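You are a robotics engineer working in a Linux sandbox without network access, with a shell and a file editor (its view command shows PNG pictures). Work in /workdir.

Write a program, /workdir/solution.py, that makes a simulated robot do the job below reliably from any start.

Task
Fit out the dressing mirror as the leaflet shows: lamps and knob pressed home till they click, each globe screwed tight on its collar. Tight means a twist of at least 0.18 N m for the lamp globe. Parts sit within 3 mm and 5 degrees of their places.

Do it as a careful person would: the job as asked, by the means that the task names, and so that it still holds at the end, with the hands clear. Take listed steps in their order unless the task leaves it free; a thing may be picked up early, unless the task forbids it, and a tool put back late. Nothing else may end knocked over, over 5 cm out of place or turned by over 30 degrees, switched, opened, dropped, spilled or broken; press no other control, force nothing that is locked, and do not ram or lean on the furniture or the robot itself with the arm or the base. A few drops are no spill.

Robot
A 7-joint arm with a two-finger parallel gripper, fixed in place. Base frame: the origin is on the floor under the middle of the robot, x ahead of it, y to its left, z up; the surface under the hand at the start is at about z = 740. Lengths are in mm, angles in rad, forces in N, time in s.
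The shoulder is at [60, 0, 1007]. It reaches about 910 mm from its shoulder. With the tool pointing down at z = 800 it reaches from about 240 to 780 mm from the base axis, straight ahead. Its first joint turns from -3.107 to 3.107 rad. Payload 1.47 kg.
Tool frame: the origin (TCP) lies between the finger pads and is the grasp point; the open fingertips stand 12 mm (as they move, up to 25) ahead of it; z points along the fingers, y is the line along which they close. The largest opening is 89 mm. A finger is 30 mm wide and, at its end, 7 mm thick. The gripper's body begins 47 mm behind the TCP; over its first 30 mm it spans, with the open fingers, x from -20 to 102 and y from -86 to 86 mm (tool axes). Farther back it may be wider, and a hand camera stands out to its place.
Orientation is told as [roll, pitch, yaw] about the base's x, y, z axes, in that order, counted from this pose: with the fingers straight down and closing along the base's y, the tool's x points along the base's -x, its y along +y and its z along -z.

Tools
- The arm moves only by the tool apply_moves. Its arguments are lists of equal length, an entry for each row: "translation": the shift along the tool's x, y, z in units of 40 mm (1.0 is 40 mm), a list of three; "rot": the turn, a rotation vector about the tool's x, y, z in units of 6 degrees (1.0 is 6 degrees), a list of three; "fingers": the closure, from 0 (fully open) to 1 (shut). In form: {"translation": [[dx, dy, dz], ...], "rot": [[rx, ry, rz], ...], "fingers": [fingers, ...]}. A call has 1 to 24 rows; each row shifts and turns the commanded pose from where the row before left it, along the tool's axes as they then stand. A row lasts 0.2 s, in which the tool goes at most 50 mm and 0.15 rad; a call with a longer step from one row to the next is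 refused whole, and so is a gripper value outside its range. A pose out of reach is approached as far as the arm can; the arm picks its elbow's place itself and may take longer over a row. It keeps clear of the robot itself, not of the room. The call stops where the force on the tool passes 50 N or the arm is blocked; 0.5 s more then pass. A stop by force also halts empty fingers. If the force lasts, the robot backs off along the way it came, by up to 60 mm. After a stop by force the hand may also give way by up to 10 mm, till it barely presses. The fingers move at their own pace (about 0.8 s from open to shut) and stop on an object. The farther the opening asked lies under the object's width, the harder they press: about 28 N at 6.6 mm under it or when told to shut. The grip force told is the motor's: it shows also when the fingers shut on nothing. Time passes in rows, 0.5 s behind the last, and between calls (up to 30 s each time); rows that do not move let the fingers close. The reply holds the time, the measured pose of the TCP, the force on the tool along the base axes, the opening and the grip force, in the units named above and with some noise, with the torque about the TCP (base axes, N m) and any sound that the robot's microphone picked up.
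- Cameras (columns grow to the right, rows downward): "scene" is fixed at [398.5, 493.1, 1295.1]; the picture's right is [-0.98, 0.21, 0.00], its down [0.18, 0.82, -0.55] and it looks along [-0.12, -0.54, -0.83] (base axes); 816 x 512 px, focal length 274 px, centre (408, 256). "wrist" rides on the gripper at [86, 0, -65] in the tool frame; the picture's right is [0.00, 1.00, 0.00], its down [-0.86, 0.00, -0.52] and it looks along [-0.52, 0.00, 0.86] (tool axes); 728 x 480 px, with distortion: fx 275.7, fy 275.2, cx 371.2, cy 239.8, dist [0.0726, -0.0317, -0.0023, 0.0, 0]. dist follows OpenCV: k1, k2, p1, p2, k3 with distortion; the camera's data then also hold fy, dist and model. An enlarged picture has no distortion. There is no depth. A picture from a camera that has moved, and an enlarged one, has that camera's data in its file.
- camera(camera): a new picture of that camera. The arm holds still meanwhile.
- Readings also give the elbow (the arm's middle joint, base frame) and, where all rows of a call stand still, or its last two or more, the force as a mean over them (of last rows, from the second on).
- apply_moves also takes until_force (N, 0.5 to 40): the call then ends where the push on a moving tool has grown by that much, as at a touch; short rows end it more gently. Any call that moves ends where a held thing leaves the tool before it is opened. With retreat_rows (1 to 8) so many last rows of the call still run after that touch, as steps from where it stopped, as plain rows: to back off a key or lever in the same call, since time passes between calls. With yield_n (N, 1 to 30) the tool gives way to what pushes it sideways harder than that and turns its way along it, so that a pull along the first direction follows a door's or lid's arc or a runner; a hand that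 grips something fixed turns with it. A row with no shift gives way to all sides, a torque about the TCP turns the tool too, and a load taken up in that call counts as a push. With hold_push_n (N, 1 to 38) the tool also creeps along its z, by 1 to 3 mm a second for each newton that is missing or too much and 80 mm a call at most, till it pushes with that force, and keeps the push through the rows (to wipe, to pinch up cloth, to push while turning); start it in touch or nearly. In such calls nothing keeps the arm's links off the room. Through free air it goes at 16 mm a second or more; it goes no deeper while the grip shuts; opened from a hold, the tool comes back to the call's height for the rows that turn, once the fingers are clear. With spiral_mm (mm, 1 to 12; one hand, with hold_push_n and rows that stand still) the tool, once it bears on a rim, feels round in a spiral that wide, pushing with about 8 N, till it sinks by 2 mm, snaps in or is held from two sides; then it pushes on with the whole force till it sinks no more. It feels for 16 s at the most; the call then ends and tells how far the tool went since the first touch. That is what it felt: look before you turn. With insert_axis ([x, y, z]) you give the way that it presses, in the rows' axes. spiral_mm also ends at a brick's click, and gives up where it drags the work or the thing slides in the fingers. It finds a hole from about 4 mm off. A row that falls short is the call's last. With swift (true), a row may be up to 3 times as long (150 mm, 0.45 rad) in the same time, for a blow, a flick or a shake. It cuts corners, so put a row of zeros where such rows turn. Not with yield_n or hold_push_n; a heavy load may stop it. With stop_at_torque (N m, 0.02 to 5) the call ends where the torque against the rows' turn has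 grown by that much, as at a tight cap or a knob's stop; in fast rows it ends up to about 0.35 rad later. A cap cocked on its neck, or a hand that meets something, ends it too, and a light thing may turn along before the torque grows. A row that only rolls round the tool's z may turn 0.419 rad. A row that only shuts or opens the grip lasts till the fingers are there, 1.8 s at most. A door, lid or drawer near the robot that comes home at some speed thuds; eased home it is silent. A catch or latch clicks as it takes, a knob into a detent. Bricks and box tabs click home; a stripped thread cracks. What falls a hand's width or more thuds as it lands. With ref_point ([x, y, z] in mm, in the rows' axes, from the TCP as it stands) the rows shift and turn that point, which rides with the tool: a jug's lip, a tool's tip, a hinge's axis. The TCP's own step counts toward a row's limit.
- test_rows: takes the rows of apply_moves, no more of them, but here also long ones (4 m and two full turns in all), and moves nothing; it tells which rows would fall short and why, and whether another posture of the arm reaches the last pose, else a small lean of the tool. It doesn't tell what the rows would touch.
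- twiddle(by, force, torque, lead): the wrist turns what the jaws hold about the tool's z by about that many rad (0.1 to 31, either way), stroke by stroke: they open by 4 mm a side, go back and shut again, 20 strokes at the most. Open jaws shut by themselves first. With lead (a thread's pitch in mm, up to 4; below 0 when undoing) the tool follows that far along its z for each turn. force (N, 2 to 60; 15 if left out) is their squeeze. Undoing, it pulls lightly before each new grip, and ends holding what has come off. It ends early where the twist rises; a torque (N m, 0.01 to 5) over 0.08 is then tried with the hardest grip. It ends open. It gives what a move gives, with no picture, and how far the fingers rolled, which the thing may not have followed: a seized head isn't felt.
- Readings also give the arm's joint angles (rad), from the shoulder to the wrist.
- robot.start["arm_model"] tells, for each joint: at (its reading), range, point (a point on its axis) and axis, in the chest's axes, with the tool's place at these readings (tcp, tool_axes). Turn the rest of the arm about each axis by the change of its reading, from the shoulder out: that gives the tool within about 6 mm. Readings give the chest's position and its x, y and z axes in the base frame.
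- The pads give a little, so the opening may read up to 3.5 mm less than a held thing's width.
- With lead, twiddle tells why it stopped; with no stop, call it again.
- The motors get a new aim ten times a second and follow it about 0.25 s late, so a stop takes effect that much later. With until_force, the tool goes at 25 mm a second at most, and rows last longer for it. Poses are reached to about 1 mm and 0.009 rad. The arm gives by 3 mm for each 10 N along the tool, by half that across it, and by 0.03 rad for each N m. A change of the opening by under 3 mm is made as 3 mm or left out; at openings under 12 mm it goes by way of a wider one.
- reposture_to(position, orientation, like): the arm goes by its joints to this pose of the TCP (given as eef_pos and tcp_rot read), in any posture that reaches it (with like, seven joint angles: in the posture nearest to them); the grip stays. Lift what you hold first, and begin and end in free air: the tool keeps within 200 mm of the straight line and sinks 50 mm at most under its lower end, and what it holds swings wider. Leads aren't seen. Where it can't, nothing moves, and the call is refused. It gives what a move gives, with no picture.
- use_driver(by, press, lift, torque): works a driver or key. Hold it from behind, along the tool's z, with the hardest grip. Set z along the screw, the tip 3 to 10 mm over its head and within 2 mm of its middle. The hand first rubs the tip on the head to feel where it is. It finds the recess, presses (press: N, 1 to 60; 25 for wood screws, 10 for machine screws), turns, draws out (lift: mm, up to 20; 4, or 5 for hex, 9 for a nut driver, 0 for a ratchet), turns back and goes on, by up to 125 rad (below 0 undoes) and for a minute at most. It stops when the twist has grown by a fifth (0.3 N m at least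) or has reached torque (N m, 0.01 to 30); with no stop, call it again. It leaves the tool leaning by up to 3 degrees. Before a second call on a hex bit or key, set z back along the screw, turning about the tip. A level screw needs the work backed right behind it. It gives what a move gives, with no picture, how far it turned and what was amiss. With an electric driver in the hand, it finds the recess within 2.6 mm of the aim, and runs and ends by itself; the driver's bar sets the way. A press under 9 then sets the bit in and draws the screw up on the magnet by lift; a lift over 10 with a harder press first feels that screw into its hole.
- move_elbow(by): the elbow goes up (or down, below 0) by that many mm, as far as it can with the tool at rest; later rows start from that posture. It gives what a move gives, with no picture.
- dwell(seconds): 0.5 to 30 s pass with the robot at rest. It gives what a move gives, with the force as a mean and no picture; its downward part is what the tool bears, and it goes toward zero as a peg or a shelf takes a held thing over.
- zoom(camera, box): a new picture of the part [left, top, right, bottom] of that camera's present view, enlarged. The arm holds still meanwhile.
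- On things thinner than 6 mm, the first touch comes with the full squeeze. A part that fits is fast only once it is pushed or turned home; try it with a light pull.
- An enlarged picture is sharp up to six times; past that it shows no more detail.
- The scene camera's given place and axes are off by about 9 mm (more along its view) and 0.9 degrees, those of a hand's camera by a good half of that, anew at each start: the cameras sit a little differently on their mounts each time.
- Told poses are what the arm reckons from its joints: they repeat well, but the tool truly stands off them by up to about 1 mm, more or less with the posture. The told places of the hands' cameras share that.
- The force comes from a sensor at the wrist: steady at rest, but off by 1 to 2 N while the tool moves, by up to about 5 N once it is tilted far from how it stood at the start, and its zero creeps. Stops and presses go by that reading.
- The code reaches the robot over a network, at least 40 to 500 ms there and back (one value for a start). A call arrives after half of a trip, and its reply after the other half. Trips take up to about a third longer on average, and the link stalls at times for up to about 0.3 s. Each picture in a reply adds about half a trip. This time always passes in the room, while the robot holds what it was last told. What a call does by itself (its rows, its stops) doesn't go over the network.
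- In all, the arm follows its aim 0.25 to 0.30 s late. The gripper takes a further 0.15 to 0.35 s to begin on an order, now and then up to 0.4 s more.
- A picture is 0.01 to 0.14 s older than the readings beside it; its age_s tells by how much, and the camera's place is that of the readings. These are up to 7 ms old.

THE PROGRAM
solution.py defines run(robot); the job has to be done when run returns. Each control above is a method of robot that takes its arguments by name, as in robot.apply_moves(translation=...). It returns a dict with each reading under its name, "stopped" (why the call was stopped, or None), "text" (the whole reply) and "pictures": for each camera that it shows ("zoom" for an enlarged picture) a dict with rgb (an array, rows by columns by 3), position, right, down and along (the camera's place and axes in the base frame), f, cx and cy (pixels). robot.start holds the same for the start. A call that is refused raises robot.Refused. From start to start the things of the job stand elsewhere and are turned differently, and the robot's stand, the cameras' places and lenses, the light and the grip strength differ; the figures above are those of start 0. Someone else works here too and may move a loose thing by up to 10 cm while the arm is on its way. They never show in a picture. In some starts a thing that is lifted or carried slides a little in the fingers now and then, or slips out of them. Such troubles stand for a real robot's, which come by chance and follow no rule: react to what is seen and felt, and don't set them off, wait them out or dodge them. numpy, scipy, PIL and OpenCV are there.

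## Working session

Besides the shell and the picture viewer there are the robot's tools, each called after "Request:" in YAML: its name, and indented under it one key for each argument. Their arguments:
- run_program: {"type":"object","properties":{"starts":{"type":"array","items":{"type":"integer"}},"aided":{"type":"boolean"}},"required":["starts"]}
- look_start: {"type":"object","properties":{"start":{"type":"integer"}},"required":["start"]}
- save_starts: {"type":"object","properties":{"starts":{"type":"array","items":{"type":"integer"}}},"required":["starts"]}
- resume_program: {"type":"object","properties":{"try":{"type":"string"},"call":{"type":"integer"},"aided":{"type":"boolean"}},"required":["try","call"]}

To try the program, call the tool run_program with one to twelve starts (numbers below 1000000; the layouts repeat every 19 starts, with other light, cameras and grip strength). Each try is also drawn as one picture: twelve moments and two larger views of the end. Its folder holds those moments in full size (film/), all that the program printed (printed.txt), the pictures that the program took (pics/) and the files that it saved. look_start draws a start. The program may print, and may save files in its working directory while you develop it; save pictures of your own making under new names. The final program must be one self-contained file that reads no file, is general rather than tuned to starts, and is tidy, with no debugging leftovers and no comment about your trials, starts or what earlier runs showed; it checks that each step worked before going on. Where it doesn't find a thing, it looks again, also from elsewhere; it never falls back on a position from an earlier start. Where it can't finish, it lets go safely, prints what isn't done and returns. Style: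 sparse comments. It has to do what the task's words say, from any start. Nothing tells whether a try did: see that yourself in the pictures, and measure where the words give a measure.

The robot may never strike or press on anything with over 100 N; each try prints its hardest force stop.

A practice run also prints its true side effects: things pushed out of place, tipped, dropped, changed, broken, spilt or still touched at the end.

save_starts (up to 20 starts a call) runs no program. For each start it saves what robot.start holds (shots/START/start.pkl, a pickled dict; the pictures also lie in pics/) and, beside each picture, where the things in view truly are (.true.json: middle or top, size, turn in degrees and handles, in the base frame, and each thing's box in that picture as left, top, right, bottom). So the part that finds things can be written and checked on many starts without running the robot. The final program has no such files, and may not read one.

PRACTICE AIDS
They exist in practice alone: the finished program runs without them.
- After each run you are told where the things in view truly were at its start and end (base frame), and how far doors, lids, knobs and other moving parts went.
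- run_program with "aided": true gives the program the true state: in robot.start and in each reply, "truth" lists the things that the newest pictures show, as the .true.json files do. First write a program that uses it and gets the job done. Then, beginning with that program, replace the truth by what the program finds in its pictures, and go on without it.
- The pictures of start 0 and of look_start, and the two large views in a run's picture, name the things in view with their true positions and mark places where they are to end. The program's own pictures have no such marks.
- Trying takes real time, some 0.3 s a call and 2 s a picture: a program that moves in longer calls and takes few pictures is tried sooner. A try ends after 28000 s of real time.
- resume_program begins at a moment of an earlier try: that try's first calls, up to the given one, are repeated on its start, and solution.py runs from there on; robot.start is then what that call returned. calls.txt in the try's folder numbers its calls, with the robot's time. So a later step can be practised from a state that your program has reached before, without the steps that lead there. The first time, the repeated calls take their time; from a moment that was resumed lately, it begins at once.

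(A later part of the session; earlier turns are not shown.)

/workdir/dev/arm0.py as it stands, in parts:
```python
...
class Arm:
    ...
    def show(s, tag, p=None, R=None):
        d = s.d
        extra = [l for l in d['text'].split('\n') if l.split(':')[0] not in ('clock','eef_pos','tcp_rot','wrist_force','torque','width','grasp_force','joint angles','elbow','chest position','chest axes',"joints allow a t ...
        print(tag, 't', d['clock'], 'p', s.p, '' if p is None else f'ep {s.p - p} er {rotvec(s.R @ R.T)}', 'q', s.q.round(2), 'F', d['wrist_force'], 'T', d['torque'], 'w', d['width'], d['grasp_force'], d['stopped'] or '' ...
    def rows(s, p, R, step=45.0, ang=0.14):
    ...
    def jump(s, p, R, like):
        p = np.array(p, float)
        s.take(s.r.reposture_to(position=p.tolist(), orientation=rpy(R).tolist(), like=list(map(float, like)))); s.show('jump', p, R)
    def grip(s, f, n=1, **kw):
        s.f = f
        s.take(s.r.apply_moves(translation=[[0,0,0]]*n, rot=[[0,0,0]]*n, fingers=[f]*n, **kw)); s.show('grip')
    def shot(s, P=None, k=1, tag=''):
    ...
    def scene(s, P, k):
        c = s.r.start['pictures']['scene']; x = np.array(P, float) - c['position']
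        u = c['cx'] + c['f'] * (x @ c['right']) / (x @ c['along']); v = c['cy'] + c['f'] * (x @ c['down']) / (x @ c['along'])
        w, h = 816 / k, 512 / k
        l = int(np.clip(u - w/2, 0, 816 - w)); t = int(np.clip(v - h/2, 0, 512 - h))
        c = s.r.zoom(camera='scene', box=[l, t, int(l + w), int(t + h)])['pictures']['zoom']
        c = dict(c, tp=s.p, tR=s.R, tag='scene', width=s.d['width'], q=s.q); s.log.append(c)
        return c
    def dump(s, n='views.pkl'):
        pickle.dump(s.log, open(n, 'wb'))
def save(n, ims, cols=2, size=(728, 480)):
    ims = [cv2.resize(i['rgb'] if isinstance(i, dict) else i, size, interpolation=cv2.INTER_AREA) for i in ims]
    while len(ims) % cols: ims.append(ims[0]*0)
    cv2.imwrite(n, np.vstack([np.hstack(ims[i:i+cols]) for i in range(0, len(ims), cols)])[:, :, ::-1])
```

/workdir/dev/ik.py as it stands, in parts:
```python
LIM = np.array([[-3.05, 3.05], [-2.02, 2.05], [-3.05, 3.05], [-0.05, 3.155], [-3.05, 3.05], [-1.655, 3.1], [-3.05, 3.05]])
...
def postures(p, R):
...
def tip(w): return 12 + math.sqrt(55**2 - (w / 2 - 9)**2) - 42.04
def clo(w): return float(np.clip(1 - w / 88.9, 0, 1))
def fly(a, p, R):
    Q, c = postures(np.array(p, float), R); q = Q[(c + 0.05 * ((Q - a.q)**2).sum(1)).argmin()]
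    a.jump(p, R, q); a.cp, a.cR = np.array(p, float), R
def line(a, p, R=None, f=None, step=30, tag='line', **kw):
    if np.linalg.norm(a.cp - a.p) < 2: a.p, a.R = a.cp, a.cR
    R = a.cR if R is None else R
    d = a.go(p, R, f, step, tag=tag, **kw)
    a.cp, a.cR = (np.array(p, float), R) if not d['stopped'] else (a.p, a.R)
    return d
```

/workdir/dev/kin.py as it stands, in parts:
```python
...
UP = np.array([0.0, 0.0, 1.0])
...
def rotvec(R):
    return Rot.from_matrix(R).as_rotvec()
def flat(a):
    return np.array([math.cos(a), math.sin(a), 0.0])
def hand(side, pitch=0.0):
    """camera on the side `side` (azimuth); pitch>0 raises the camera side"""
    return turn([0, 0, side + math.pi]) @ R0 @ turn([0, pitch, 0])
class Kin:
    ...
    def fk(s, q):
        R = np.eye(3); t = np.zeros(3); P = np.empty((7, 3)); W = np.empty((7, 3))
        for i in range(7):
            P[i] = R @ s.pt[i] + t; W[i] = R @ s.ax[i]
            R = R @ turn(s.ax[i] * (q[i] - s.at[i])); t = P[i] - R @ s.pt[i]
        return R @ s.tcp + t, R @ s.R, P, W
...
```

Request:
run_program:
  starts: [0]

```text
start 0: the program crashed; ended at 21 s after 13 calls; force stops 0; side effects: none; picture: runs/006_start0/film.png
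truly, at the start (base frame, mm): mirror frame middle [575.0, 165.0, 763.0], turned -90.0 degrees; lamp collar middle [531.0, 562.0, 750.0], turned 56.0 degrees; lamp collar middle [515.0, 455.0, 752.0], turned -90.0 degrees; lamp collar middle [493.0, 379.0, 752.0], turned -168.0 degrees; lamp collar middle [447.0, 523.0, 752.0], turned -90.0 degrees; lamp collar middle [447.0, 455.0, 752.0], turned -90.0 degrees; lamp collar middle [402.0, 393.0, 749.0], turned -53.0 degrees; warm lamp capsule middle [713.0, 407.0, 748.0], turned 31.0 degrees; lamp globe middle [406.0, -33.0, 773.0], turned 178.0 degrees; daylight lamp capsule middle [691.0, 338.0, 748.0], turned -69.0 degrees; lamp globe middle [472.0, -307.0, 764.0], turned 75.0 degrees; warm lamp capsule middle [694.0, 405.0, 748.0], turned -148.0 degrees; lamp globe middle [505.0, -59.0, 773.0], turned -88.0 degrees; warm lamp capsule middle [419.0, 338.0, 748.0], turned 69.0 degrees; lamp globe middle [510.0, -183.0, 773.0], turned -88.0 degrees; daylight lamp capsule middle [540.0, 507.0, 756.0], turned 172.0 degrees
truly, at the end (base frame, mm): mirror frame middle [575.0, 165.0, 763.0], turned -90.0 degrees; lamp collar middle [531.0, 562.0, 750.0], turned 56.0 degrees; lamp collar middle [496.0, 281.0, 772.0], turned -131.0 degrees; lamp collar middle [493.0, 379.0, 752.0], turned -168.0 degrees; lamp collar middle [447.0, 523.0, 752.0], turned -90.0 degrees; lamp collar middle [447.0, 455.0, 752.0], turned -90.0 degrees; lamp collar middle [402.0, 393.0, 749.0], turned -53.0 degrees; warm lamp capsule middle [713.0, 407.0, 748.0], turned 31.0 degrees; lamp globe middle [406.0, -33.0, 773.0], turned 178.0 degrees; daylight lamp capsule middle [691.0, 338.0, 748.0], turned -69.0 degrees; warm lamp capsule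 middle [694.0, 405.0, 748.0], turned -148.0 degrees; lamp globe middle [505.0, -59.0, 773.0], turned -88.0 degrees; warm lamp capsule middle [419.0, 338.0, 748.0], turned 69.0 degrees; daylight lamp capsule middle [540.0, 507.0, 756.0], turned 172.0 degrees; warm lamp capsule middle [575.0, 340.0, 748.0], turned 127.0 degrees; lamp board middle [540.0, 455.0, 751.0], turned -90.0 degrees
1.1  -0.14] F [0.1, 0.4, 0.6] T [-0.06, 0.0, 0.01] w 52.1 0.0  ['mean force: [-0.02, 0.18, 0.4]']
line t 7.1 p [514.8 454.6 773.9] ep [0.3   0.6   0.551] er [ 0.003  0.    -0.003] q [ 0.81  0.81 -0.04  1.42  0.04  0.91 -0.13] F [-0.1, 0.3, 0.6] T [-0.03, -0.02, 0.01] w 52.1 0.0  
grip t 9.4 p [514.5 454.3 773.6]  q [ 0.81  0.81 -0.04  1.42  0.04  0.91 -0.13] F [-0.3, 0.2, 0.4] T [-0.01, -0.03, 0.0] w 38.4 27.2  ['mean force: [-0.16, 0.16, 0.14]']
line t 11.3 p [514.  454.1 837.7] ep [-0.5  0.1 -0.3] er [ 0.001  0.002 -0.003] q [ 0.81  0.72 -0.04  1.39  0.03  1.03 -0.13] F [-0.1, 0.2, 0.2] T [-0.02, -0.03, 0.0] w 38.4 27.9  
jump t 13.2 p [495.6 279.6 841.1] ep [ 0.1    0.1   -0.249] er [-0.002 -0.002 -0.001] q [ 0.55  0.31  0.03  2.02 -0.02  0.8   0.39] F [0.0, 0.1, 0.0] T [-0.01, 0.0, 0.0] w 38.4 28.1  
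line t 14.3 p [495.7 279.4 817.9] ep [ 0.2   -0.1    0.551] er [-0.001 -0.003  0.001] q [ 0.55  0.36  0.03  2.04 -0.02  0.74  0.39] F [-0.3, 0.0, 0.6] T [0.0, -0.05, 0.0] w 38.4 27.9  
down t 17.3 p [495.2 279.2 793.4] ep [-0.3   -0.3    4.051] er [-0.002 -0.004  0.001] q [ 0.55  0.4   0.03  2.05 -0.02  0.69  0.39] F [-0.1, 0.1, 0.6] T [-0.02, 0.01, 0.01] w 38.4 27.9 stopped in row 7: the force on the tool changed by as much as was asked; the commanded pose now lies on the row's line, as far along as the tool got ["stopped in row 7: the force on the tool changed by as much as was asked; the commanded pose now lies on the row's line, as far along as the tool got"]
grip t 19.0 p [495.2 279.3 793.5]  q [ 0.55  0.4   0.03  2.05 -0.02  0.69  0.39] F [-0.1, 0.3, 0.2] T [-0.05, -0.02, 0.01] w 50.5 0.0  ['mean force: [0.03, 0.29, 0.12]']
line t 20.5 p [496.1 279.4 855.9] ep [ 0.6 -0.1 -0.1] er [0.001 0.    0.   ] q [ 0.54  0.29  0.04  2.01 -0.02  0.84  0.38] F [0.1, 0.2, 0.0] T [-0.02, 0.02, 0.01] w 50.5 0.2  
Traceback (most recent call last):
  File "solution.py", line 155, in run
    fly(a, p + 80*UP, R); a.grip(clo(28)); a.shot(c, 4, 'cap pre')
    ~~~^^^^^^^^^^^^^^^^^
  File "solution.py", line 129, in fly
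    Q, c = postures(np.array(p, float), R); q = Q[(c + 0.05 * ((Q - a.q)**2).sum(1)).argmin()]
                                                  ~~~~~~~~~~~~~~~~~~~~~~~~~~~~~~~~~~~~~~~~~^^
ValueError: attempt to get argmin of an empty sequence
```

```bash
cd /workdir; sed -i "s/d\['stopped'\] or '', extra or '')/(d['stopped'] or '')[:60], [e[:200] for e in extra if e != d['stopped']] or '')/; s/'q', s.q.round(2), //; s/f'ep {s.p - p} er {rotvec(s.R @ R.T)}'/f'ep {(s.p - p).round(1)}'/" dev/arm0.py
cat dev/kin.py dev/arm0.py dev/ik.py > solution.py; cat >> solution.py <<'E'
S = np.array([[494.4,51.0,786],[574,50.5,786],[653.6,50,786],[495.5,279.5,786],[575.6,279.2,786],[655.5,278.5,786]])
def run(robot):
    a = Arm(robot); s = S[3]; a.cp, a.cR = a.p, a.R
    try: job(a, robot, s)
    finally: save('o.png', a.log, 3, (546, 360)); a.dump()
def job(a, robot, s):
    c = np.array([540, 506.5, 756.]); hd = math.radians(82); u = flat(hd)
    R = hand(hd); p = c + 6*u + (tip(16) - 6.5)*UP
    fly(a, p + 80*UP, R); a.grip(clo(28)); line(a, p); a.grip(1); a.shot(c, 4, 'cap vertical grasp'); line(a, p + 50*UP)
    c = np.array([510, 455, 756.]); hd = math.radians(135); u = flat(hd)
    R = hand(hd); p = c + 6*u + (tip(16) - 6.5)*UP
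    fly(a, p + 50*UP, R); line(a, p + 5*UP); line(a, p - 3*UP, step=2, until_force=3); a.grip(clo(28)); line(a, p + 50*UP)
    th = math.radians(25); R = hand(hd, -th)
    corner = c + u * (18.5 - 5) - 7*UP
    p = corner - R @ [15, 0, tip(16)]
    fly(a, p + 50*UP, R); a.shot(c, 4, 'cap pre')
    line(a, p, step=10); a.grip(1); a.shot(c, 4, 'cap in hand')
    sh = R.T @ (c - 6.5*u - p); print('shoulder in tool', sh)
    line(a, p + 110*UP)
    R = hand(math.radians(80), math.pi/2 - th); p = s - R @ sh
    fly(a, p + 70*UP, R)
    line(a, p + 18*UP); a.shot(s + 15*UP, 4, 'cap over'); a.scene(s + 15*UP, 6); a.scene(s + 15*UP, 2)
    line(a, p - 2*UP, step=2, until_force=5, tag='down'); a.scene(s + 15*UP, 6)
    a.grip(clo(28)); line(a, a.p + 70*UP)
    R = hand(0.2); fly(a, s + 100*UP, R); a.grip(1)
    line(a, s + (40 + tip(0))*UP); a.shot(s + 15*UP, 4, 'cap in'); 
    line(a, s + (20 + tip(0))*UP, step=2, until_force=4, tag='touch')
    for f in (4, 8, 12, 16, 24, 32): line(a, a.p - 15*UP, step=1.5, until_force=f, tag='press')
    line(a, s + 100*UP, f=0); a.shot(s + 15*UP, 4, 'cap home')
E
```

```text
(no output)
```

Request:
resume_program:
  try: "runs/006_start0"
  call: 13

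```text
start 0: the program crashed; ended at 46 s after 18 calls; force stops 0; side effects: lm lamp4 is still touched; picture: runs/007_start0/film.png
truly, at the start (base frame, mm): mirror frame middle [575.0, 165.0, 763.0], turned -90.0 degrees; lamp collar middle [531.0, 562.0, 750.0], turned 56.0 degrees; lamp collar middle [515.0, 455.0, 752.0], turned -90.0 degrees; lamp collar middle [493.0, 379.0, 752.0], turned -168.0 degrees; lamp collar middle [447.0, 523.0, 752.0], turned -90.0 degrees; lamp collar middle [447.0, 455.0, 752.0], turned -90.0 degrees; lamp collar middle [402.0, 393.0, 749.0], turned -53.0 degrees; warm lamp capsule middle [713.0, 407.0, 748.0], turned 31.0 degrees; lamp globe middle [406.0, -33.0, 773.0], turned 178.0 degrees; daylight lamp capsule middle [691.0, 338.0, 748.0], turned -69.0 degrees; lamp globe middle [472.0, -307.0, 764.0], turned 75.0 degrees; warm lamp capsule middle [694.0, 405.0, 748.0], turned -148.0 degrees; lamp globe middle [505.0, -59.0, 773.0], turned -88.0 degrees; warm lamp capsule middle [419.0, 338.0, 748.0], turned 69.0 degrees; lamp globe middle [510.0, -183.0, 773.0], turned -88.0 degrees; daylight lamp capsule middle [540.0, 507.0, 756.0], turned 172.0 degrees
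truly, at the end (base frame, mm): mirror frame middle [575.0, 165.0, 763.0], turned -90.0 degrees; lamp collar middle [531.0, 562.0, 750.0], turned 56.0 degrees; lamp collar middle [496.0, 281.0, 772.0], turned -131.0 degrees; lamp collar middle [493.0, 379.0, 752.0], turned -168.0 degrees; lamp collar middle [447.0, 523.0, 752.0], turned -90.0 degrees; lamp collar middle [447.0, 455.0, 752.0], turned -90.0 degrees; lamp collar middle [402.0, 393.0, 749.0], turned -53.0 degrees; warm lamp capsule middle [713.0, 407.0, 748.0], turned 31.0 degrees; lamp globe middle [406.0, -33.0, 773.0], turned 178.0 degrees; daylight lamp capsule middle [691.0, 338.0, 748.0], turned -69.0 degrees; lamp globe middle [472.0, -307.0, 764.0], turned 75.0 degrees; warm lamp capsule middle [694.0, 405.0, 748.0], turned -148.0 degrees; lamp globe middle [505.0, -59.0, 773.0], turned -88.0 degrees; warm lamp capsule middle [419.0, 338.0, 748.0], turned 69.0 degrees; lamp globe middle [510.0, -183.0, 773.0], turned -88.0 degrees; daylight lamp capsule middle [509.0, 456.0, 866.0], turned -135.0 degrees
4]']
line t 26.3 p [540.8 512.7 773.9] ep [-0.   0.3 -0.6] F [-0.5, -0.2, -0.3] T [-0.01, 0.02, 0.0] w 28.5 0.1  
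grip t 27.8 p [541.1 512.4 774.7]  F [-0.2, 0.2, 0.2] T [-0.03, -0.06, 0.0] w 15.5 27.6  ['mean force: [-0.45, 0.1, 0.15]']
line t 29.7 p [541.  512.  824.2] ep [ 0.2 -0.4 -0.3] F [-0.2, -0.3, -0.4] T [0.04, -0.02, 0.01] w 15.5 27.9  
jump t 31.8 p [505.4 459.5 824.6] ep [-0.4  0.3  0.1] F [0.1, -0.1, 0.5] T [0.01, 0.02, 0.0] w 15.5 27.6  
line t 33.1 p [505.8 459.3 780.3] ep [0.  0.1 0.8] F [-0.4, 0.0, 0.3] T [0.0, -0.05, 0.0] w 15.5 28.1  
line t 35.0 p [505.9 459.4 774.8] ep [0.1 0.2 3.3] F [0.0, -0.1, 0.7] T [0.02, -0.01, 0.0] w 15.5 27.9 stopped in row 4: the force on the tool changed by as much a 
grip t 36.5 p [505.9 459.4 774.8]  F [0.0, -0.2, 0.2] T [0.03, 0.0, 0.0] w 27.6 0.0  ['mean force: [-0.1, -0.04, 0.38]']
line t 37.7 p [505.6 458.3 823.6] ep [-0.2 -0.9 -0.9] F [0.0, 0.5, -0.1] T [-0.08, 0.0, 0.0] w 27.6 0.1  
jump t 39.4 p [503.1 462.1 828. ] ep [ 0.5 -0.3  0. ] F [-0.4, -0.1, 0.4] T [0.01, -0.06, 0.07] w 27.6 0.2  
line t 41.7 p [502.4 461.9 777.5] ep [-0.2 -0.5 -0.5] F [0.3, -0.2, -0.1] T [0.0, 0.01, 0.04] w 27.6 0.0  
grip t 43.2 p [502.4 461.8 777.9]  F [0.1, 0.0, 0.2] T [-0.01, -0.02, 0.05] w 15.5 27.5  ['mean force: [0.13, 0.09, 0.21]']
shoulder in tool [-6.084  0.    27.059]
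line t 45.5 p [502.4 462.5 888.4] ep [-0.2  0.1  0.4] F [0.1, 0.0, 0.3] T [0.0, 0.01, 0.04] w 15.5 27.7  
Traceback (most recent call last):
  File "solution.py", line 140, in run
    try: job(a, robot, s)
         ~~~^^^^^^^^^^^^^
  File "solution.py", line 157, in job
    fly(a, p + 70*UP, R)
    ~~~^^^^^^^^^^^^^^^^^
  File "solution.py", line 130, in fly
    a.jump(p, R, q); a.cp, a.cR = np.array(p, float), R
    ~~~~~~^^^^^^^^^
  File "solution.py", line 75, in jump
    s.take(s.r.reposture_to(position=p.tolist(), orientation=rpy(R).tolist(), like=list(map(float, like)))); s.show('jump', p, R)
           ~~~~~~~~~~~~~~~~^^^^^^^^^^^^^^^^^^^^^^^^^^^^^^^^^^^^^^^^^^^^^^^^^^^^^^^^^^^^^^^^^^^^^^^^^^^^^^^
Refused: it found no way there; nothing moved
```

```bash
cd /workdir; cat >> dev/ik.py <<'E'
def route(a, qa, qb, depth=0):
    P = np.array([a.k.fk(qa + (qb - qa) * t)[0] for t in np.linspace(0, 1, 13)])
    L = P[0] + np.linspace(0, 1, 13)[:, None] * (P[-1] - P[0])
    if depth > 2 or (P[:, 2].min() > L[:, 2].min() - 15 and np.linalg.norm(P - L, axis=1).max() < 120): return [qb]
    q = (qa + qb) / 2; R = a.k.fk(q)[1]; p = L[6] + 25 * UP
    for _ in range(30):
        p1, R1, X, W = a.k.fk(q); J = np.vstack([np.cross(W, p1 - X).T / 300, W.T * 0.3])
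        q = q + J.T @ np.linalg.solve(J @ J.T + 0.01 * np.eye(6), np.r_[(p - p1) / 300, 0.3 * rotvec(R @ R1.T)])
        q = np.clip(q, LIM[:, 0] + .1, LIM[:, 1] - .1)
    return route(a, qa, q, depth + 1) + route(a, q, qb, depth + 1)
def fly(a, p, R):
    Q, c = postures(np.array(p, float), R); q = Q[(c + 0.05 * ((Q - a.q)**2).sum(1)).argmin()]
    for m in route(a, a.q, q)[:-1]: a.jump(*a.k.fk(m)[:2], m)
    a.jump(p, R, q); a.cp, a.cR = np.array(p, float), R
E
cat dev/kin.py dev/arm0.py dev/ik.py > solution.py; cat >> solution.py <<'E'
S = np.array([[494.4,51.0,786],[574,50.5,786],[653.6,50,786],[495.5,279.5,786],[575.6,279.2,786],[655.5,278.5,786]])
def run(robot):
    a = Arm(robot); s = S[3]; a.cp, a.cR = a.p, a.R; a.f = 1
    try: job(a, robot, s)
    finally: save('o.png', a.log, 3, (546, 360)); a.dump()
def job(a, robot, s):
    th = math.radians(25); sh = np.array([-6.08, 0, 27.06])
    R = hand(math.radians(60), math.pi/2 - th); p = s - R @ sh
    fly(a, p + 70*UP, R)
    line(a, p + 18*UP); a.shot(s + 15*UP, 4, 'cap over'); a.scene(s + 15*UP, 6); a.scene(s + 15*UP, 2)
    line(a, p - 2*UP, step=2, until_force=5, tag='down'); a.scene(s + 15*UP, 6)
    a.grip(clo(28)); line(a, a.p + 70*UP)
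    R = hand(0.2); fly(a, s + 100*UP, R); a.grip(1)
    line(a, s + (40 + tip(0))*UP); a.shot(s + 15*UP, 4, 'cap in'); 
    line(a, s + (20 + tip(0))*UP, step=2, until_force=4, tag='touch')
    for f in (4, 8, 12, 16, 24, 32): line(a, a.p - 15*UP, step=1.5, until_force=f, tag='press')
    line(a, s + 100*UP, f=0); a.shot(s + 15*UP, 4, 'cap home')
E
```

```text
(no output)
```

Request:
resume_program:
  try: "runs/007_start0"
  call: 30

```text
start 0: the program crashed; ended at 48 s after 2 calls; force stops 0; side effects: lm lamp4 is still touched; picture: runs/008_start0/film.png
truly, at the start (base frame, mm): mirror frame middle [575.0, 165.0, 763.0], turned -90.0 degrees; lamp collar middle [531.0, 562.0, 750.0], turned 56.0 degrees; lamp collar middle [515.0, 455.0, 752.0], turned -90.0 degrees; lamp collar middle [493.0, 379.0, 752.0], turned -168.0 degrees; lamp collar middle [447.0, 523.0, 752.0], turned -90.0 degrees; lamp collar middle [447.0, 455.0, 752.0], turned -90.0 degrees; lamp collar middle [402.0, 393.0, 749.0], turned -53.0 degrees; warm lamp capsule middle [713.0, 407.0, 748.0], turned 31.0 degrees; lamp globe middle [406.0, -33.0, 773.0], turned 178.0 degrees; daylight lamp capsule middle [691.0, 338.0, 748.0], turned -69.0 degrees; lamp globe middle [472.0, -307.0, 764.0], turned 75.0 degrees; warm lamp capsule middle [694.0, 405.0, 748.0], turned -148.0 degrees; lamp globe middle [505.0, -59.0, 773.0], turned -88.0 degrees; warm lamp capsule middle [419.0, 338.0, 748.0], turned 69.0 degrees; lamp globe middle [510.0, -183.0, 773.0], turned -88.0 degrees; daylight lamp capsule middle [540.0, 507.0, 756.0], turned 172.0 degrees
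truly, at the end (base frame, mm): mirror frame middle [575.0, 165.0, 763.0], turned -90.0 degrees; lamp collar middle [531.0, 562.0, 750.0], turned 56.0 degrees; lamp collar middle [496.0, 281.0, 772.0], turned -131.0 degrees; lamp collar middle [493.0, 379.0, 752.0], turned -168.0 degrees; lamp collar middle [447.0, 523.0, 752.0], turned -90.0 degrees; lamp collar middle [447.0, 455.0, 752.0], turned -90.0 degrees; lamp collar middle [402.0, 393.0, 749.0], turned -53.0 degrees; warm lamp capsule middle [713.0, 407.0, 748.0], turned 31.0 degrees; daylight lamp capsule middle [691.0, 338.0, 748.0], turned -69.0 degrees; warm lamp capsule middle [694.0, 405.0, 748.0], turned -148.0 degrees; lamp globe middle [505.0, -59.0, 773.0], turned -88.0 degrees; warm lamp capsule middle [419.0, 338.0, 748.0], turned 69.0 degrees; lamp globe middle [510.0, -183.0, 773.0], turned -88.0 degrees; daylight lamp capsule middle [505.0, 368.0, 885.0], turned -128.0 degrees; lamp globe middle [587.0, -55.0, 773.0], turned -88.0 degrees; warm lamp capsule middle [575.0, 340.0, 748.0], turned 127.0 degrees
jump t 47.8 p [493.8 361.3 904.9] ep [ 0.4  0.2 -0.4] F [0.1, 0.1, 0.0] T [-0.04, 0.01, 0.03] w 15.5 28.3  
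Traceback (most recent call last):
  File "solution.py", line 154, in run
    try: job(a, robot, s)
         ~~~^^^^^^^^^^^^^
  File "solution.py", line 159, in job
    fly(a, p + 70*UP, R)
    ~~~^^^^^^^^^^^^^^^^^
  File "solution.py", line 150, in fly
    a.jump(p, R, q); a.cp, a.cR = np.array(p, float), R
    ~~~~~~^^^^^^^^^
  File "solution.py", line 75, in jump
    s.take(s.r.reposture_to(position=p.tolist(), orientation=rpy(R).tolist(), like=list(map(float, like)))); s.show('jump', p, R)
           ~~~~~~~~~~~~~~~~^^^^^^^^^^^^^^^^^^^^^^^^^^^^^^^^^^^^^^^^^^^^^^^^^^^^^^^^^^^^^^^^^^^^^^^^^^^^^^^
Refused: it found no way there; nothing moved

During handling of the above exception, another exception occurred:

Traceback (most recent call last):
  File "solution.py", line 155, in run
    finally: save('o.png', a.log, 3, (546, 360)); a.dump()
             ~~~~^^^^^^^^^^^^^^^^^^^^^^^^^^^^^^^
  File "solution.py", line 103, in save
    cv2.imwrite(n, np.vstack([np.hstack(ims[i:i+cols]) for i in range(0, len(ims), cols)])[:, :, ::-1])
                   ~~~~~~~~~^^^^^^^^^^^^^^^^^^^^^^^^^^^^^^^^^^^^^^^^^^^^^^^^^^^^^^^^^^^^^^
ValueError: need at least one array to concatenate
```

```bash
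cd /workdir; sed -i 's/^def save(n, ims, cols=2, size=(728, 480)):/&\n    if not ims: return/' dev/arm0.py; cat dev/kin.py dev/arm0.py dev/ik.py > solution.py; cat >> solution.py <<'E'
def run(robot):
    a = Arm(robot); s = np.array([495.5,279.5,786]); a.cp, a.cR = a.p, a.R; a.f = 1
    th = math.radians(25); sh = np.array([-6.08, 0, 27.06]); q0 = a.q; p0, Ra = a.p, a.R
    print(q0)
    for side in (60, 30, 0, -30, -60, 90, 120):
        R = hand(math.radians(side), math.pi/2 - th); p = s - R @ sh + 70*UP
        Q, c = postures(p, R); q = Q[0]
        P = np.array([a.k.fk(a.q + (q - a.q) * t)[0] for t in np.linspace(0, 1, 13)])
        print(side, q, 'sink', P[:, 2].min() - min(P[0, 2], P[-1, 2]))
        print(robot.test_rows(translation=[(a.R.T @ (p - a.p) / 40).tolist()], rot=[(rotvec(a.R.T @ R) / math.radians(6)).tolist()], fingers=[1])['text'])
        try:
            a.jump(p, R, q); print(a.q); a.jump(p0, Ra, q0)
        except robot.Refused as e: print('refused', e)
E
```

```text
(no output)
```

Request:
resume_program:
  try: "runs/008_start0"
  call: 31

```text
start 0: the program ran to its end; ended at 84 s after 18 calls; force stops 0; side effects: lm lamp4 is still touched; picture: runs/009_start0/film.png
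truly, at the start (base frame, mm): mirror frame middle [575.0, 165.0, 763.0], turned -90.0 degrees; lamp collar middle [531.0, 562.0, 750.0], turned 56.0 degrees; lamp collar middle [515.0, 455.0, 752.0], turned -90.0 degrees; lamp collar middle [493.0, 379.0, 752.0], turned -168.0 degrees; lamp collar middle [447.0, 523.0, 752.0], turned -90.0 degrees; lamp collar middle [447.0, 455.0, 752.0], turned -90.0 degrees; lamp collar middle [402.0, 393.0, 749.0], turned -53.0 degrees; warm lamp capsule middle [713.0, 407.0, 748.0], turned 31.0 degrees; lamp globe middle [406.0, -33.0, 773.0], turned 178.0 degrees; daylight lamp capsule middle [691.0, 338.0, 748.0], turned -69.0 degrees; lamp globe middle [472.0, -307.0, 764.0], turned 75.0 degrees; warm lamp capsule middle [694.0, 405.0, 748.0], turned -148.0 degrees; lamp globe middle [505.0, -59.0, 773.0], turned -88.0 degrees; warm lamp capsule middle [419.0, 338.0, 748.0], turned 69.0 degrees; lamp globe middle [510.0, -183.0, 773.0], turned -88.0 degrees; daylight lamp capsule middle [540.0, 507.0, 756.0], turned 172.0 degrees
truly, at the end (base frame, mm): mirror frame middle [575.0, 165.0, 763.0], turned -90.0 degrees; lamp collar middle [531.0, 562.0, 750.0], turned 56.0 degrees; lamp collar middle [496.0, 281.0, 772.0], turned -131.0 degrees; lamp collar middle [493.0, 379.0, 752.0], turned -168.0 degrees; lamp collar middle [447.0, 523.0, 752.0], turned -90.0 degrees; lamp collar middle [447.0, 455.0, 752.0], turned -90.0 degrees; lamp collar middle [402.0, 393.0, 749.0], turned -53.0 degrees; warm lamp capsule middle [713.0, 407.0, 748.0], turned 31.0 degrees; daylight lamp capsule middle [691.0, 338.0, 748.0], turned -69.0 degrees; warm lamp capsule middle [694.0, 405.0, 748.0], turned -148.0 degrees; lamp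 globe middle [505.0, -59.0, 773.0], turned -88.0 degrees; warm lamp capsule middle [419.0, 338.0, 748.0], turned 69.0 degrees; lamp globe middle [510.0, -183.0, 773.0], turned -88.0 degrees; daylight lamp capsule middle [505.0, 368.0, 885.0], turned -128.0 degrees; lamp globe middle [587.0, -55.0, 773.0], turned -88.0 degrees; warm lamp capsule middle [575.0, 340.0, 748.0], turned 127.0 degrees
[ 0.545  0.147  0.131  2.26  -0.639  0.237 -0.541]
60 [ 0.069  0.499  0.045  2.52  -0.986 -1.046  0.1  ] sink -14.716112785563723
every row is in reach
refused it found no way there; nothing moved
30 [ 0.662  0.425 -0.04   2.734  0.093 -1.151  0.02 ] sink -10.817819166392155
every row is in reach
jump t 51.5 p [477.1 268.  873. ] ep [ 0.6 -0.5  0.1] F [0.2, 0.1, 0.0] T [-0.12, 0.01, 0.04] w 15.5 28.3  
[ 0.649  0.428 -0.023  2.733  0.106 -1.154  0.009]
jump t 54.2 p [493.9 360.6 904.9] ep [ 0.3 -0.2  0. ] F [0.4, 0.1, -0.3] T [-0.04, 0.02, 0.03] w 15.5 27.5  
0 [ 1.1    0.535 -0.023  2.424  1.164 -1.044 -0.18 ] sink -2.944823632254611
every row is in reach
jump t 59.0 p [473.2 278.9 872.7] ep [-0.3 -0.6 -0.2] F [0.0, 0.2, -0.1] T [-0.1, -0.03, 0.05] w 15.5 28.2  
[ 1.082  0.536 -0.007  2.424  1.161 -1.052 -0.182]
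jump t 63.3 p [493.7 361.  904.6] ep [ 0.1  0.2 -0.3] F [0.0, 0.4, 0.2] T [-0.09, 0.0, 0.0] w 15.5 27.8  
-30 [ 1.089  0.352 -0.089  2.17  -1.317  1.172  2.46 ] sink -35.83592943914016
every row is in reach
jump t 68.2 p [476.5 291.2 873.3] ep [0.  0.7 0.4] F [0.3, 0.1, -0.3] T [-0.11, -0.05, 0.05] w 15.5 27.5  
[ 1.072  0.349 -0.07   2.171 -1.323  1.175  2.459]
jump t 72.8 p [493.6 361.  905.4] ep [0.  0.2 0.5] F [-0.4, 0.2, 0.0] T [-0.06, -0.05, 0.0] w 15.5 27.5  
-60 [ 1.045  0.671 -0.048  1.645 -0.91   1.579  2.42 ] sink -34.71087202970409
every row is in reach
jump t 77.8 p [484.1 298.5 872.5] ep [-0.4 -0.  -0.4] F [0.1, -0.2, 0.0] T [-0.06, -0.02, 0.08] w 15.5 27.9  
[ 1.04   0.67  -0.042  1.648 -0.915  1.58   2.423]
jump t 82.4 p [493.5 361.  905.2] ep [-0.1  0.2  0.3] F [0.0, 0.0, 0.2] T [-0.04, 0.01, 0.03] w 15.5 27.9  
90 [-0.27   0.329  0.45   2.25   1.35   1.011 -2.46 ] sink -57.843124801435465
every row is in reach
refused it found no way there; nothing moved
120 [ 0.075  0.609  0.061  1.752  0.965  1.498 -2.42 ] sink -63.19288299264781
every row is in reach
refused it found no way there; nothing moved
```

```bash
cd /workdir; cat dev/kin.py dev/arm0.py dev/ik.py > solution.py; cat >> solution.py <<'E'
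S = np.array([[494.4,51.0,786],[574,50.5,786],[653.6,50,786],[495.5,279.5,786],[575.6,279.2,786],[655.5,278.5,786]])
def run(robot):
    a = Arm(robot); s = S[3]; a.cp, a.cR = a.p, a.R; a.f = 1
    try: job(a, robot, s)
    finally: save('o.png', a.log, 3, (546, 360)); a.dump()
def job(a, robot, s):
    th = math.radians(25); sh = np.array([-6.08, 0, 27.06])
    R = hand(math.radians(30), math.pi/2 - th); p = s - R @ sh
    fly(a, p + 70*UP, R)
    line(a, p + 18*UP); a.shot(s + 15*UP, 4, 'cap over'); a.scene(s + 15*UP, 6); a.scene(s + 15*UP, 2)
    line(a, p - 2*UP, step=2, until_force=5, tag='down'); a.scene(s + 15*UP, 6)
    a.grip(clo(28)); line(a, a.p + 70*UP)
    R = hand(0.2); fly(a, s + 100*UP, R); a.grip(1)
    line(a, s + (40 + tip(0))*UP); a.shot(s + 15*UP, 4, 'cap in'); 
    line(a, s + (20 + tip(0))*UP, step=2, until_force=4, tag='touch')
    for f in (4, 8, 12, 16, 24, 32): line(a, a.p - 15*UP, step=1.5, until_force=f, tag='press')
    line(a, s + 100*UP, f=0); a.shot(s + 15*UP, 4, 'cap home')
E
sed -i "s/print(tag, 't', d\['clock'\]/print(tag/" solution.py dev/arm0.py
```

```text
(no output)
```

Request:
resume_program:
  try: "runs/008_start0"
  call: 31

```text
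start 0: the program crashed; ended at 52 s after 3 calls; force stops 0; side effects: lm lamp4 is still touched; picture: runs/010_start0/film.png
truly, at the start (base frame, mm): mirror frame middle [575.0, 165.0, 763.0], turned -90.0 degrees; lamp collar middle [531.0, 562.0, 750.0], turned 56.0 degrees; lamp collar middle [515.0, 455.0, 752.0], turned -90.0 degrees; lamp collar middle [493.0, 379.0, 752.0], turned -168.0 degrees; lamp collar middle [447.0, 523.0, 752.0], turned -90.0 degrees; lamp collar middle [447.0, 455.0, 752.0], turned -90.0 degrees; lamp collar middle [402.0, 393.0, 749.0], turned -53.0 degrees; warm lamp capsule middle [713.0, 407.0, 748.0], turned 31.0 degrees; lamp globe middle [406.0, -33.0, 773.0], turned 178.0 degrees; daylight lamp capsule middle [691.0, 338.0, 748.0], turned -69.0 degrees; lamp globe middle [472.0, -307.0, 764.0], turned 75.0 degrees; warm lamp capsule middle [694.0, 405.0, 748.0], turned -148.0 degrees; lamp globe middle [505.0, -59.0, 773.0], turned -88.0 degrees; warm lamp capsule middle [419.0, 338.0, 748.0], turned 69.0 degrees; lamp globe middle [510.0, -183.0, 773.0], turned -88.0 degrees; daylight lamp capsule middle [540.0, 507.0, 756.0], turned 172.0 degrees
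truly, at the end (base frame, mm): mirror frame middle [575.0, 165.0, 763.0], turned -90.0 degrees; lamp collar middle [531.0, 562.0, 750.0], turned 56.0 degrees; lamp collar middle [496.0, 281.0, 772.0], turned -131.0 degrees; lamp collar middle [493.0, 379.0, 752.0], turned -168.0 degrees; lamp collar middle [447.0, 523.0, 752.0], turned -90.0 degrees; lamp collar middle [447.0, 455.0, 752.0], turned -90.0 degrees; lamp collar middle [402.0, 393.0, 749.0], turned -53.0 degrees; warm lamp capsule middle [713.0, 407.0, 748.0], turned 31.0 degrees; lamp globe middle [406.0, -33.0, 773.0], turned 178.0 degrees; daylight lamp capsule middle [691.0, 338.0, 748.0], turned -69.0 degrees; lamp globe middle [472.0, -307.0, 764.0], turned 75.0 degrees; warm lamp capsule middle [694.0, 405.0, 748.0], turned -148.0 degrees; lamp globe middle [505.0, -59.0, 773.0], turned -88.0 degrees; warm lamp capsule middle [419.0, 338.0, 748.0], turned 69.0 degrees; lamp globe middle [510.0, -183.0, 773.0], turned -88.0 degrees; daylight lamp capsule middle [495.0, 281.0, 811.0], turned -162.0 degrees
jump p [476.1 268.7 873.1] ep [-0.4  0.2  0.2] F [0.1, 0.8, 0.1] T [-0.15, 0.01, -0.04] w 15.5 28.3  
line p [476.1 268.1 820.6] ep [-0.4 -0.4 -0.3] F [0.1, 0.3, -0.2] T [-0.11, -0.02, 0.02] w 15.5 27.5  
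Traceback (most recent call last):
  File "solution.py", line 155, in run
    try: job(a, robot, s)
         ~~~^^^^^^^^^^^^^
  File "solution.py", line 161, in job
    line(a, p + 18*UP); a.shot(s + 15*UP, 4, 'cap over'); a.scene(s + 15*UP, 6); a.scene(s + 15*UP, 2)
                                                          ~~~~~~~^^^^^^^^^^^^^^
  File "solution.py", line 91, in scene
    c = s.r.start['pictures']['scene']; x = np.array(P, float) - c['position']
        ~~~~~~~~~~~~~~~~~~~~~^^^^^^^^^
KeyError: 'scene'
```

```bash
cd /workdir; sed -i "s/c = s.r.start\['pictures'\]\['scene'\]; x =/s.sc = getattr(s, 'sc', None) or s.r.start['pictures'].get('scene') or s.r.camera(camera='scene')['pictures']['scene']; c = s.sc; x =/" solution.py dev/arm0.py
```

```text
(no output)
```

Request:
resume_program:
  try: "runs/008_start0"
  call: 31

```text
start 0: the program ran to its end; ended at 86 s after 24 calls; force stops 0; side effects: none; picture: runs/011_start0/film.png
truly, at the start (base frame, mm): mirror frame middle [575.0, 165.0, 763.0], turned -90.0 degrees; lamp collar middle [531.0, 562.0, 750.0], turned 56.0 degrees; lamp collar middle [515.0, 455.0, 752.0], turned -90.0 degrees; lamp collar middle [493.0, 379.0, 752.0], turned -168.0 degrees; lamp collar middle [447.0, 523.0, 752.0], turned -90.0 degrees; lamp collar middle [447.0, 455.0, 752.0], turned -90.0 degrees; lamp collar middle [402.0, 393.0, 749.0], turned -53.0 degrees; warm lamp capsule middle [713.0, 407.0, 748.0], turned 31.0 degrees; lamp globe middle [406.0, -33.0, 773.0], turned 178.0 degrees; daylight lamp capsule middle [691.0, 338.0, 748.0], turned -69.0 degrees; lamp globe middle [472.0, -307.0, 764.0], turned 75.0 degrees; warm lamp capsule middle [694.0, 405.0, 748.0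], turned -148.0 degrees; lamp globe middle [505.0, -59.0, 773.0], turned -88.0 degrees; warm lamp capsule middle [419.0, 338.0, 748.0], turned 69.0 degrees; lamp globe middle [510.0, -183.0, 773.0], turned -88.0 degrees; daylight lamp capsule middle [540.0, 507.0, 756.0], turned 172.0 degrees
truly, at the end (base frame, mm): mirror frame middle [575.0, 165.0, 763.0], turned -90.0 degrees; lamp collar middle [531.0, 562.0, 750.0], turned 56.0 degrees; lamp collar middle [496.0, 281.0, 772.0], turned -131.0 degrees; lamp collar middle [493.0, 379.0, 752.0], turned -168.0 degrees; lamp collar middle [447.0, 523.0, 752.0], turned -90.0 degrees; lamp collar middle [447.0, 455.0, 752.0], turned -90.0 degrees; lamp collar middle [402.0, 393.0, 749.0], turned -53.0 degrees; warm lamp capsule middle [713.0, 407.0, 748.0], turned 31.0 degrees; lamp globe middle [406.0, -33.0, 773.0], turned 178.0 degrees; daylight lamp capsule middle [691.0, 338.0, 748.0], turned -69.0 degrees; warm lamp capsule middle [694.0, 405.0, 748.0], turned -148.0 degrees; lamp globe middle [505.0, -59.0, 773.0], turned -88.0 degrees; warm lamp capsule middle [419.0, 338.0, 748.0], turned 69.0 degrees; daylight lamp capsule middle [495.0, 280.0, 793.0], turned -160.0 degrees; warm lamp capsule middle [575.0, 340.0, 748.0], turned 127.0 degrees; dimmer knob middle [509.0, -120.0, 757.0], turned 118.0 degrees
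jump p [476.7 268.7 872.9] ep [ 0.2  0.2 -0. ] F [0.1, 0.5, 0.3] T [-0.15, 0.02, -0.01] w 15.5 28.3  
line p [476.3 268.6 820.6] ep [-0.2  0.1 -0.3] F [0.0, 0.4, -0.1] T [-0.12, -0.02, -0.01] w 15.5 27.8  
down p [476.  268.2 809.6] ep [-0.5 -0.3  8.7] F [0.1, 0.0, 1.0] T [-0.13, 0.02, 0.03] w 15.5 27.7 stopped in row 9: the force on the tool changed by as much a 
grip p [475.9 268.2 809.5]  F [-0.1, 0.3, 0.4] T [-0.13, 0.02, 0.01] w 27.9 0.0  ['mean force: [0.13, 0.31, 0.41]']
line p [475.6 268.  879. ] ep [-0.3 -0.2 -0.5] F [0.0, 0.2, 0.1] T [-0.11, -0.01, 0.02] w 27.9 0.0  
jump p [485.6 273.4 907.7] ep [ 0.3 -0.5  0.4] F [0.4, 0.3, 0.3] T [-0.08, 0.06, 0.02] w 27.9 0.0  
jump p [495.6 279.1 885.6] ep [ 0.1 -0.4 -0.4] F [0.4, 0.2, 0.3] T [-0.02, 0.07, 0.0] w 27.9 0.0  
grip p [495.7 279.5 886. ]  F [0.3, 0.1, 0.0] T [-0.02, 0.05, 0.0] w 0.0 22.9  ['mean force: [0.35, 0.1, 0.13]']
line p [495.  279.3 850. ] ep [-0.5 -0.2 -0.2] F [-0.1, 0.2, 0.0] T [-0.04, -0.01, 0.01] w 0.0 22.5  
touch p [495.3 279.2 835.2] ep [-0.2 -0.3  5. ] F [-0.2, 0.2, 1.0] T [-0.05, -0.01, 0.0] w 0.0 22.3 stopped in row 10: the force on the tool changed by as much  
press p [495.7 279.4 835.2] ep [ 0.4  0.2 15. ] F [0.0, -0.1, 0.2] T [0.02, 0.0, 0.0] w 0.0 22.3 stopped in row 4: the force on the tool changed by as much a 
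press p [496.2 279.9 835.1] ep [ 0.5  0.5 14.9] F [-0.5, 0.0, 1.2] T [-0.05, -0.04, 0.0] w 0.0 22.3 stopped in row 5: the force on the tool changed by as much a 
press p [496.3 280.  835.1] ep [ 0.1  0.1 15. ] F [0.0, 0.3, 0.5] T [-0.04, 0.0, 0.0] w 0.0 22.2 stopped in row 6: the force on the tool changed by as much a 
press p [495.9 279.6 835.1] ep [-0.4 -0.4 15. ] F [0.3, 0.0, 0.4] T [-0.01, 0.04, 0.0] w 0.0 22.7 stopped in row 8: the force on the tool changed by as much a 
press p [496.1 280.  835.1] ep [ 0.2  0.4 15. ] F [-0.1, 0.1, 0.4] T [-0.01, -0.02, 0.0] w 0.0 22.5 stopped in row 10: the force on the tool changed by as much  
press p [496.9 280.5 835.5] ep [ 0.8  0.5 15.4] F [-9.8, -6.3, 28.4] T [-0.23, 0.3, 0.02] w 0.0 22.1  
line p [494.5 278.5 870. ] ep [ -1.  -1. -16.] F [-0.1, 0.2, 0.0] T [-0.03, -0.01, 0.0] w 88.7 0.1
```

View /workdir/runs/011_start0/o.png

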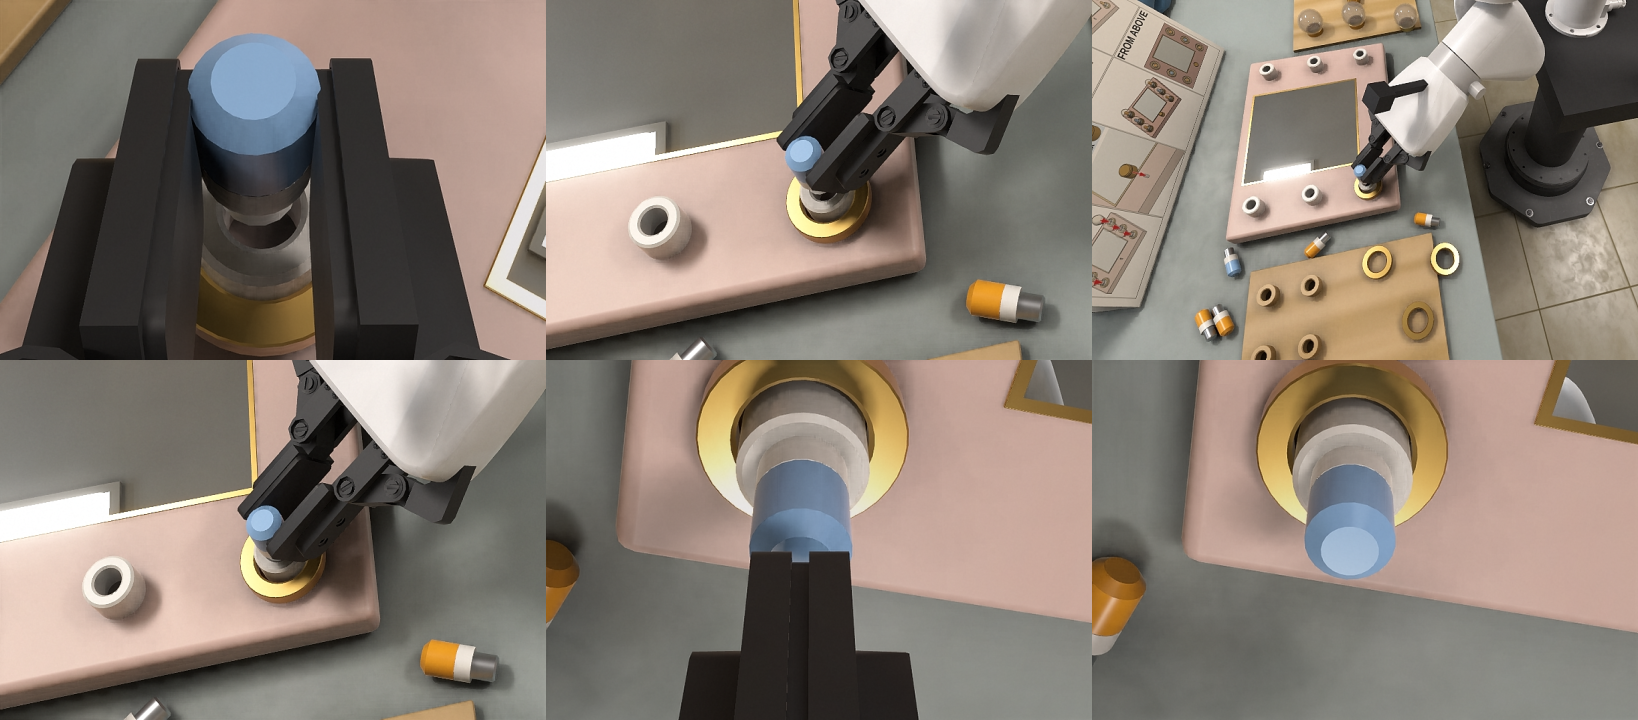

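```bash
cd /workdir; cat runs/011_start0/calls.txt | tail -26 | tr '\n' ';'; python3 - <<'E'
s=open('dev/arm0.py').read()
s=s.replace("        s.d = d\n","        s.d = d\n        for k in d:\n            if k not in ('stopped','text','clock','eef_pos','tcp_rot','wrist_force','torque','width','grasp_force','joint angles','elbow','chest position','chest axes',\"joints allow a turn about the tool's z of\",'pictures','mean force','arm_model','truth'): print('   KEY', k, d[k])\n        if 'click' in d['text']: print('   CLICK', d['text'])\n")
s=s.replace("(d['stopped'] or '')[:60]","(d['stopped'] or '').replace('the force on the tool changed by as much as was asked','TOUCH').replace(\"the commanded pose now lies on the row's line, as far along as the tool got\",'')")
open('dev/arm0.py','w').write(s)
E
cat dev/kin.py dev/arm0.py dev/ik.py > solution.py; cat >> solution.py <<'E'
S = np.array([[494.4,51.0,786],[574,50.5,786],[653.6,50,786],[495.5,279.5,786],[575.6,279.2,786],[655.5,278.5,786]])
def run(robot):
    a = Arm(robot); s = S[3]; a.cp, a.cR = a.p, a.R; a.f = 1
    try: job(a, robot, s)
    finally: save('o.png', a.log, 3, (546, 360)); a.dump()
def job(a, robot, s):
    line(a, a.p - 10*UP, step=2, until_force=5, tag='down')
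    a.grip(clo(28)); line(a, a.p + 70*UP)
    R = hand(0.2); fly(a, s + 100*UP, R); a.grip(1)
    line(a, s + (40 + tip(0))*UP); a.shot(s + 15*UP, 4, 'cap in'); 
    line(a, s + (20 + tip(0))*UP, step=2, until_force=4, tag='touch')
    for f in (4, 8, 12, 16, 24, 32, 38): a.grip(1, 6, hold_push_n=f)
    print(a.d['text'])
    line(a, s + 100*UP, f=0); a.shot(s + 15*UP, 4, 'cap home')
E
```

```text
30 45.5 s apply_moves;31 47.8 s reposture_to;32 50.6 s reposture_to;33 51.8 s apply_moves;34 52.1 s zoom;35 52.6 s camera;36 53.0 s zoom;37 53.5 s zoom;38 56.2 s apply_moves;39 56.5 s zoom;40 58.0 s apply_moves;41 59.5 s apply_moves;42 61.9 s reposture_to;43 63.9 s reposture_to;44 65.4 s apply_moves;45 66.7 s apply_moves;46 67.0 s zoom;47 69.9 s apply_moves;48 71.4 s apply_moves;49 73.2 s apply_moves;50 75.3 s apply_moves;51 77.7 s apply_moves;52 80.6 s apply_moves;53 83.5 s apply_moves;54 85.7 s apply_moves;55 86.0 s zoom;
```

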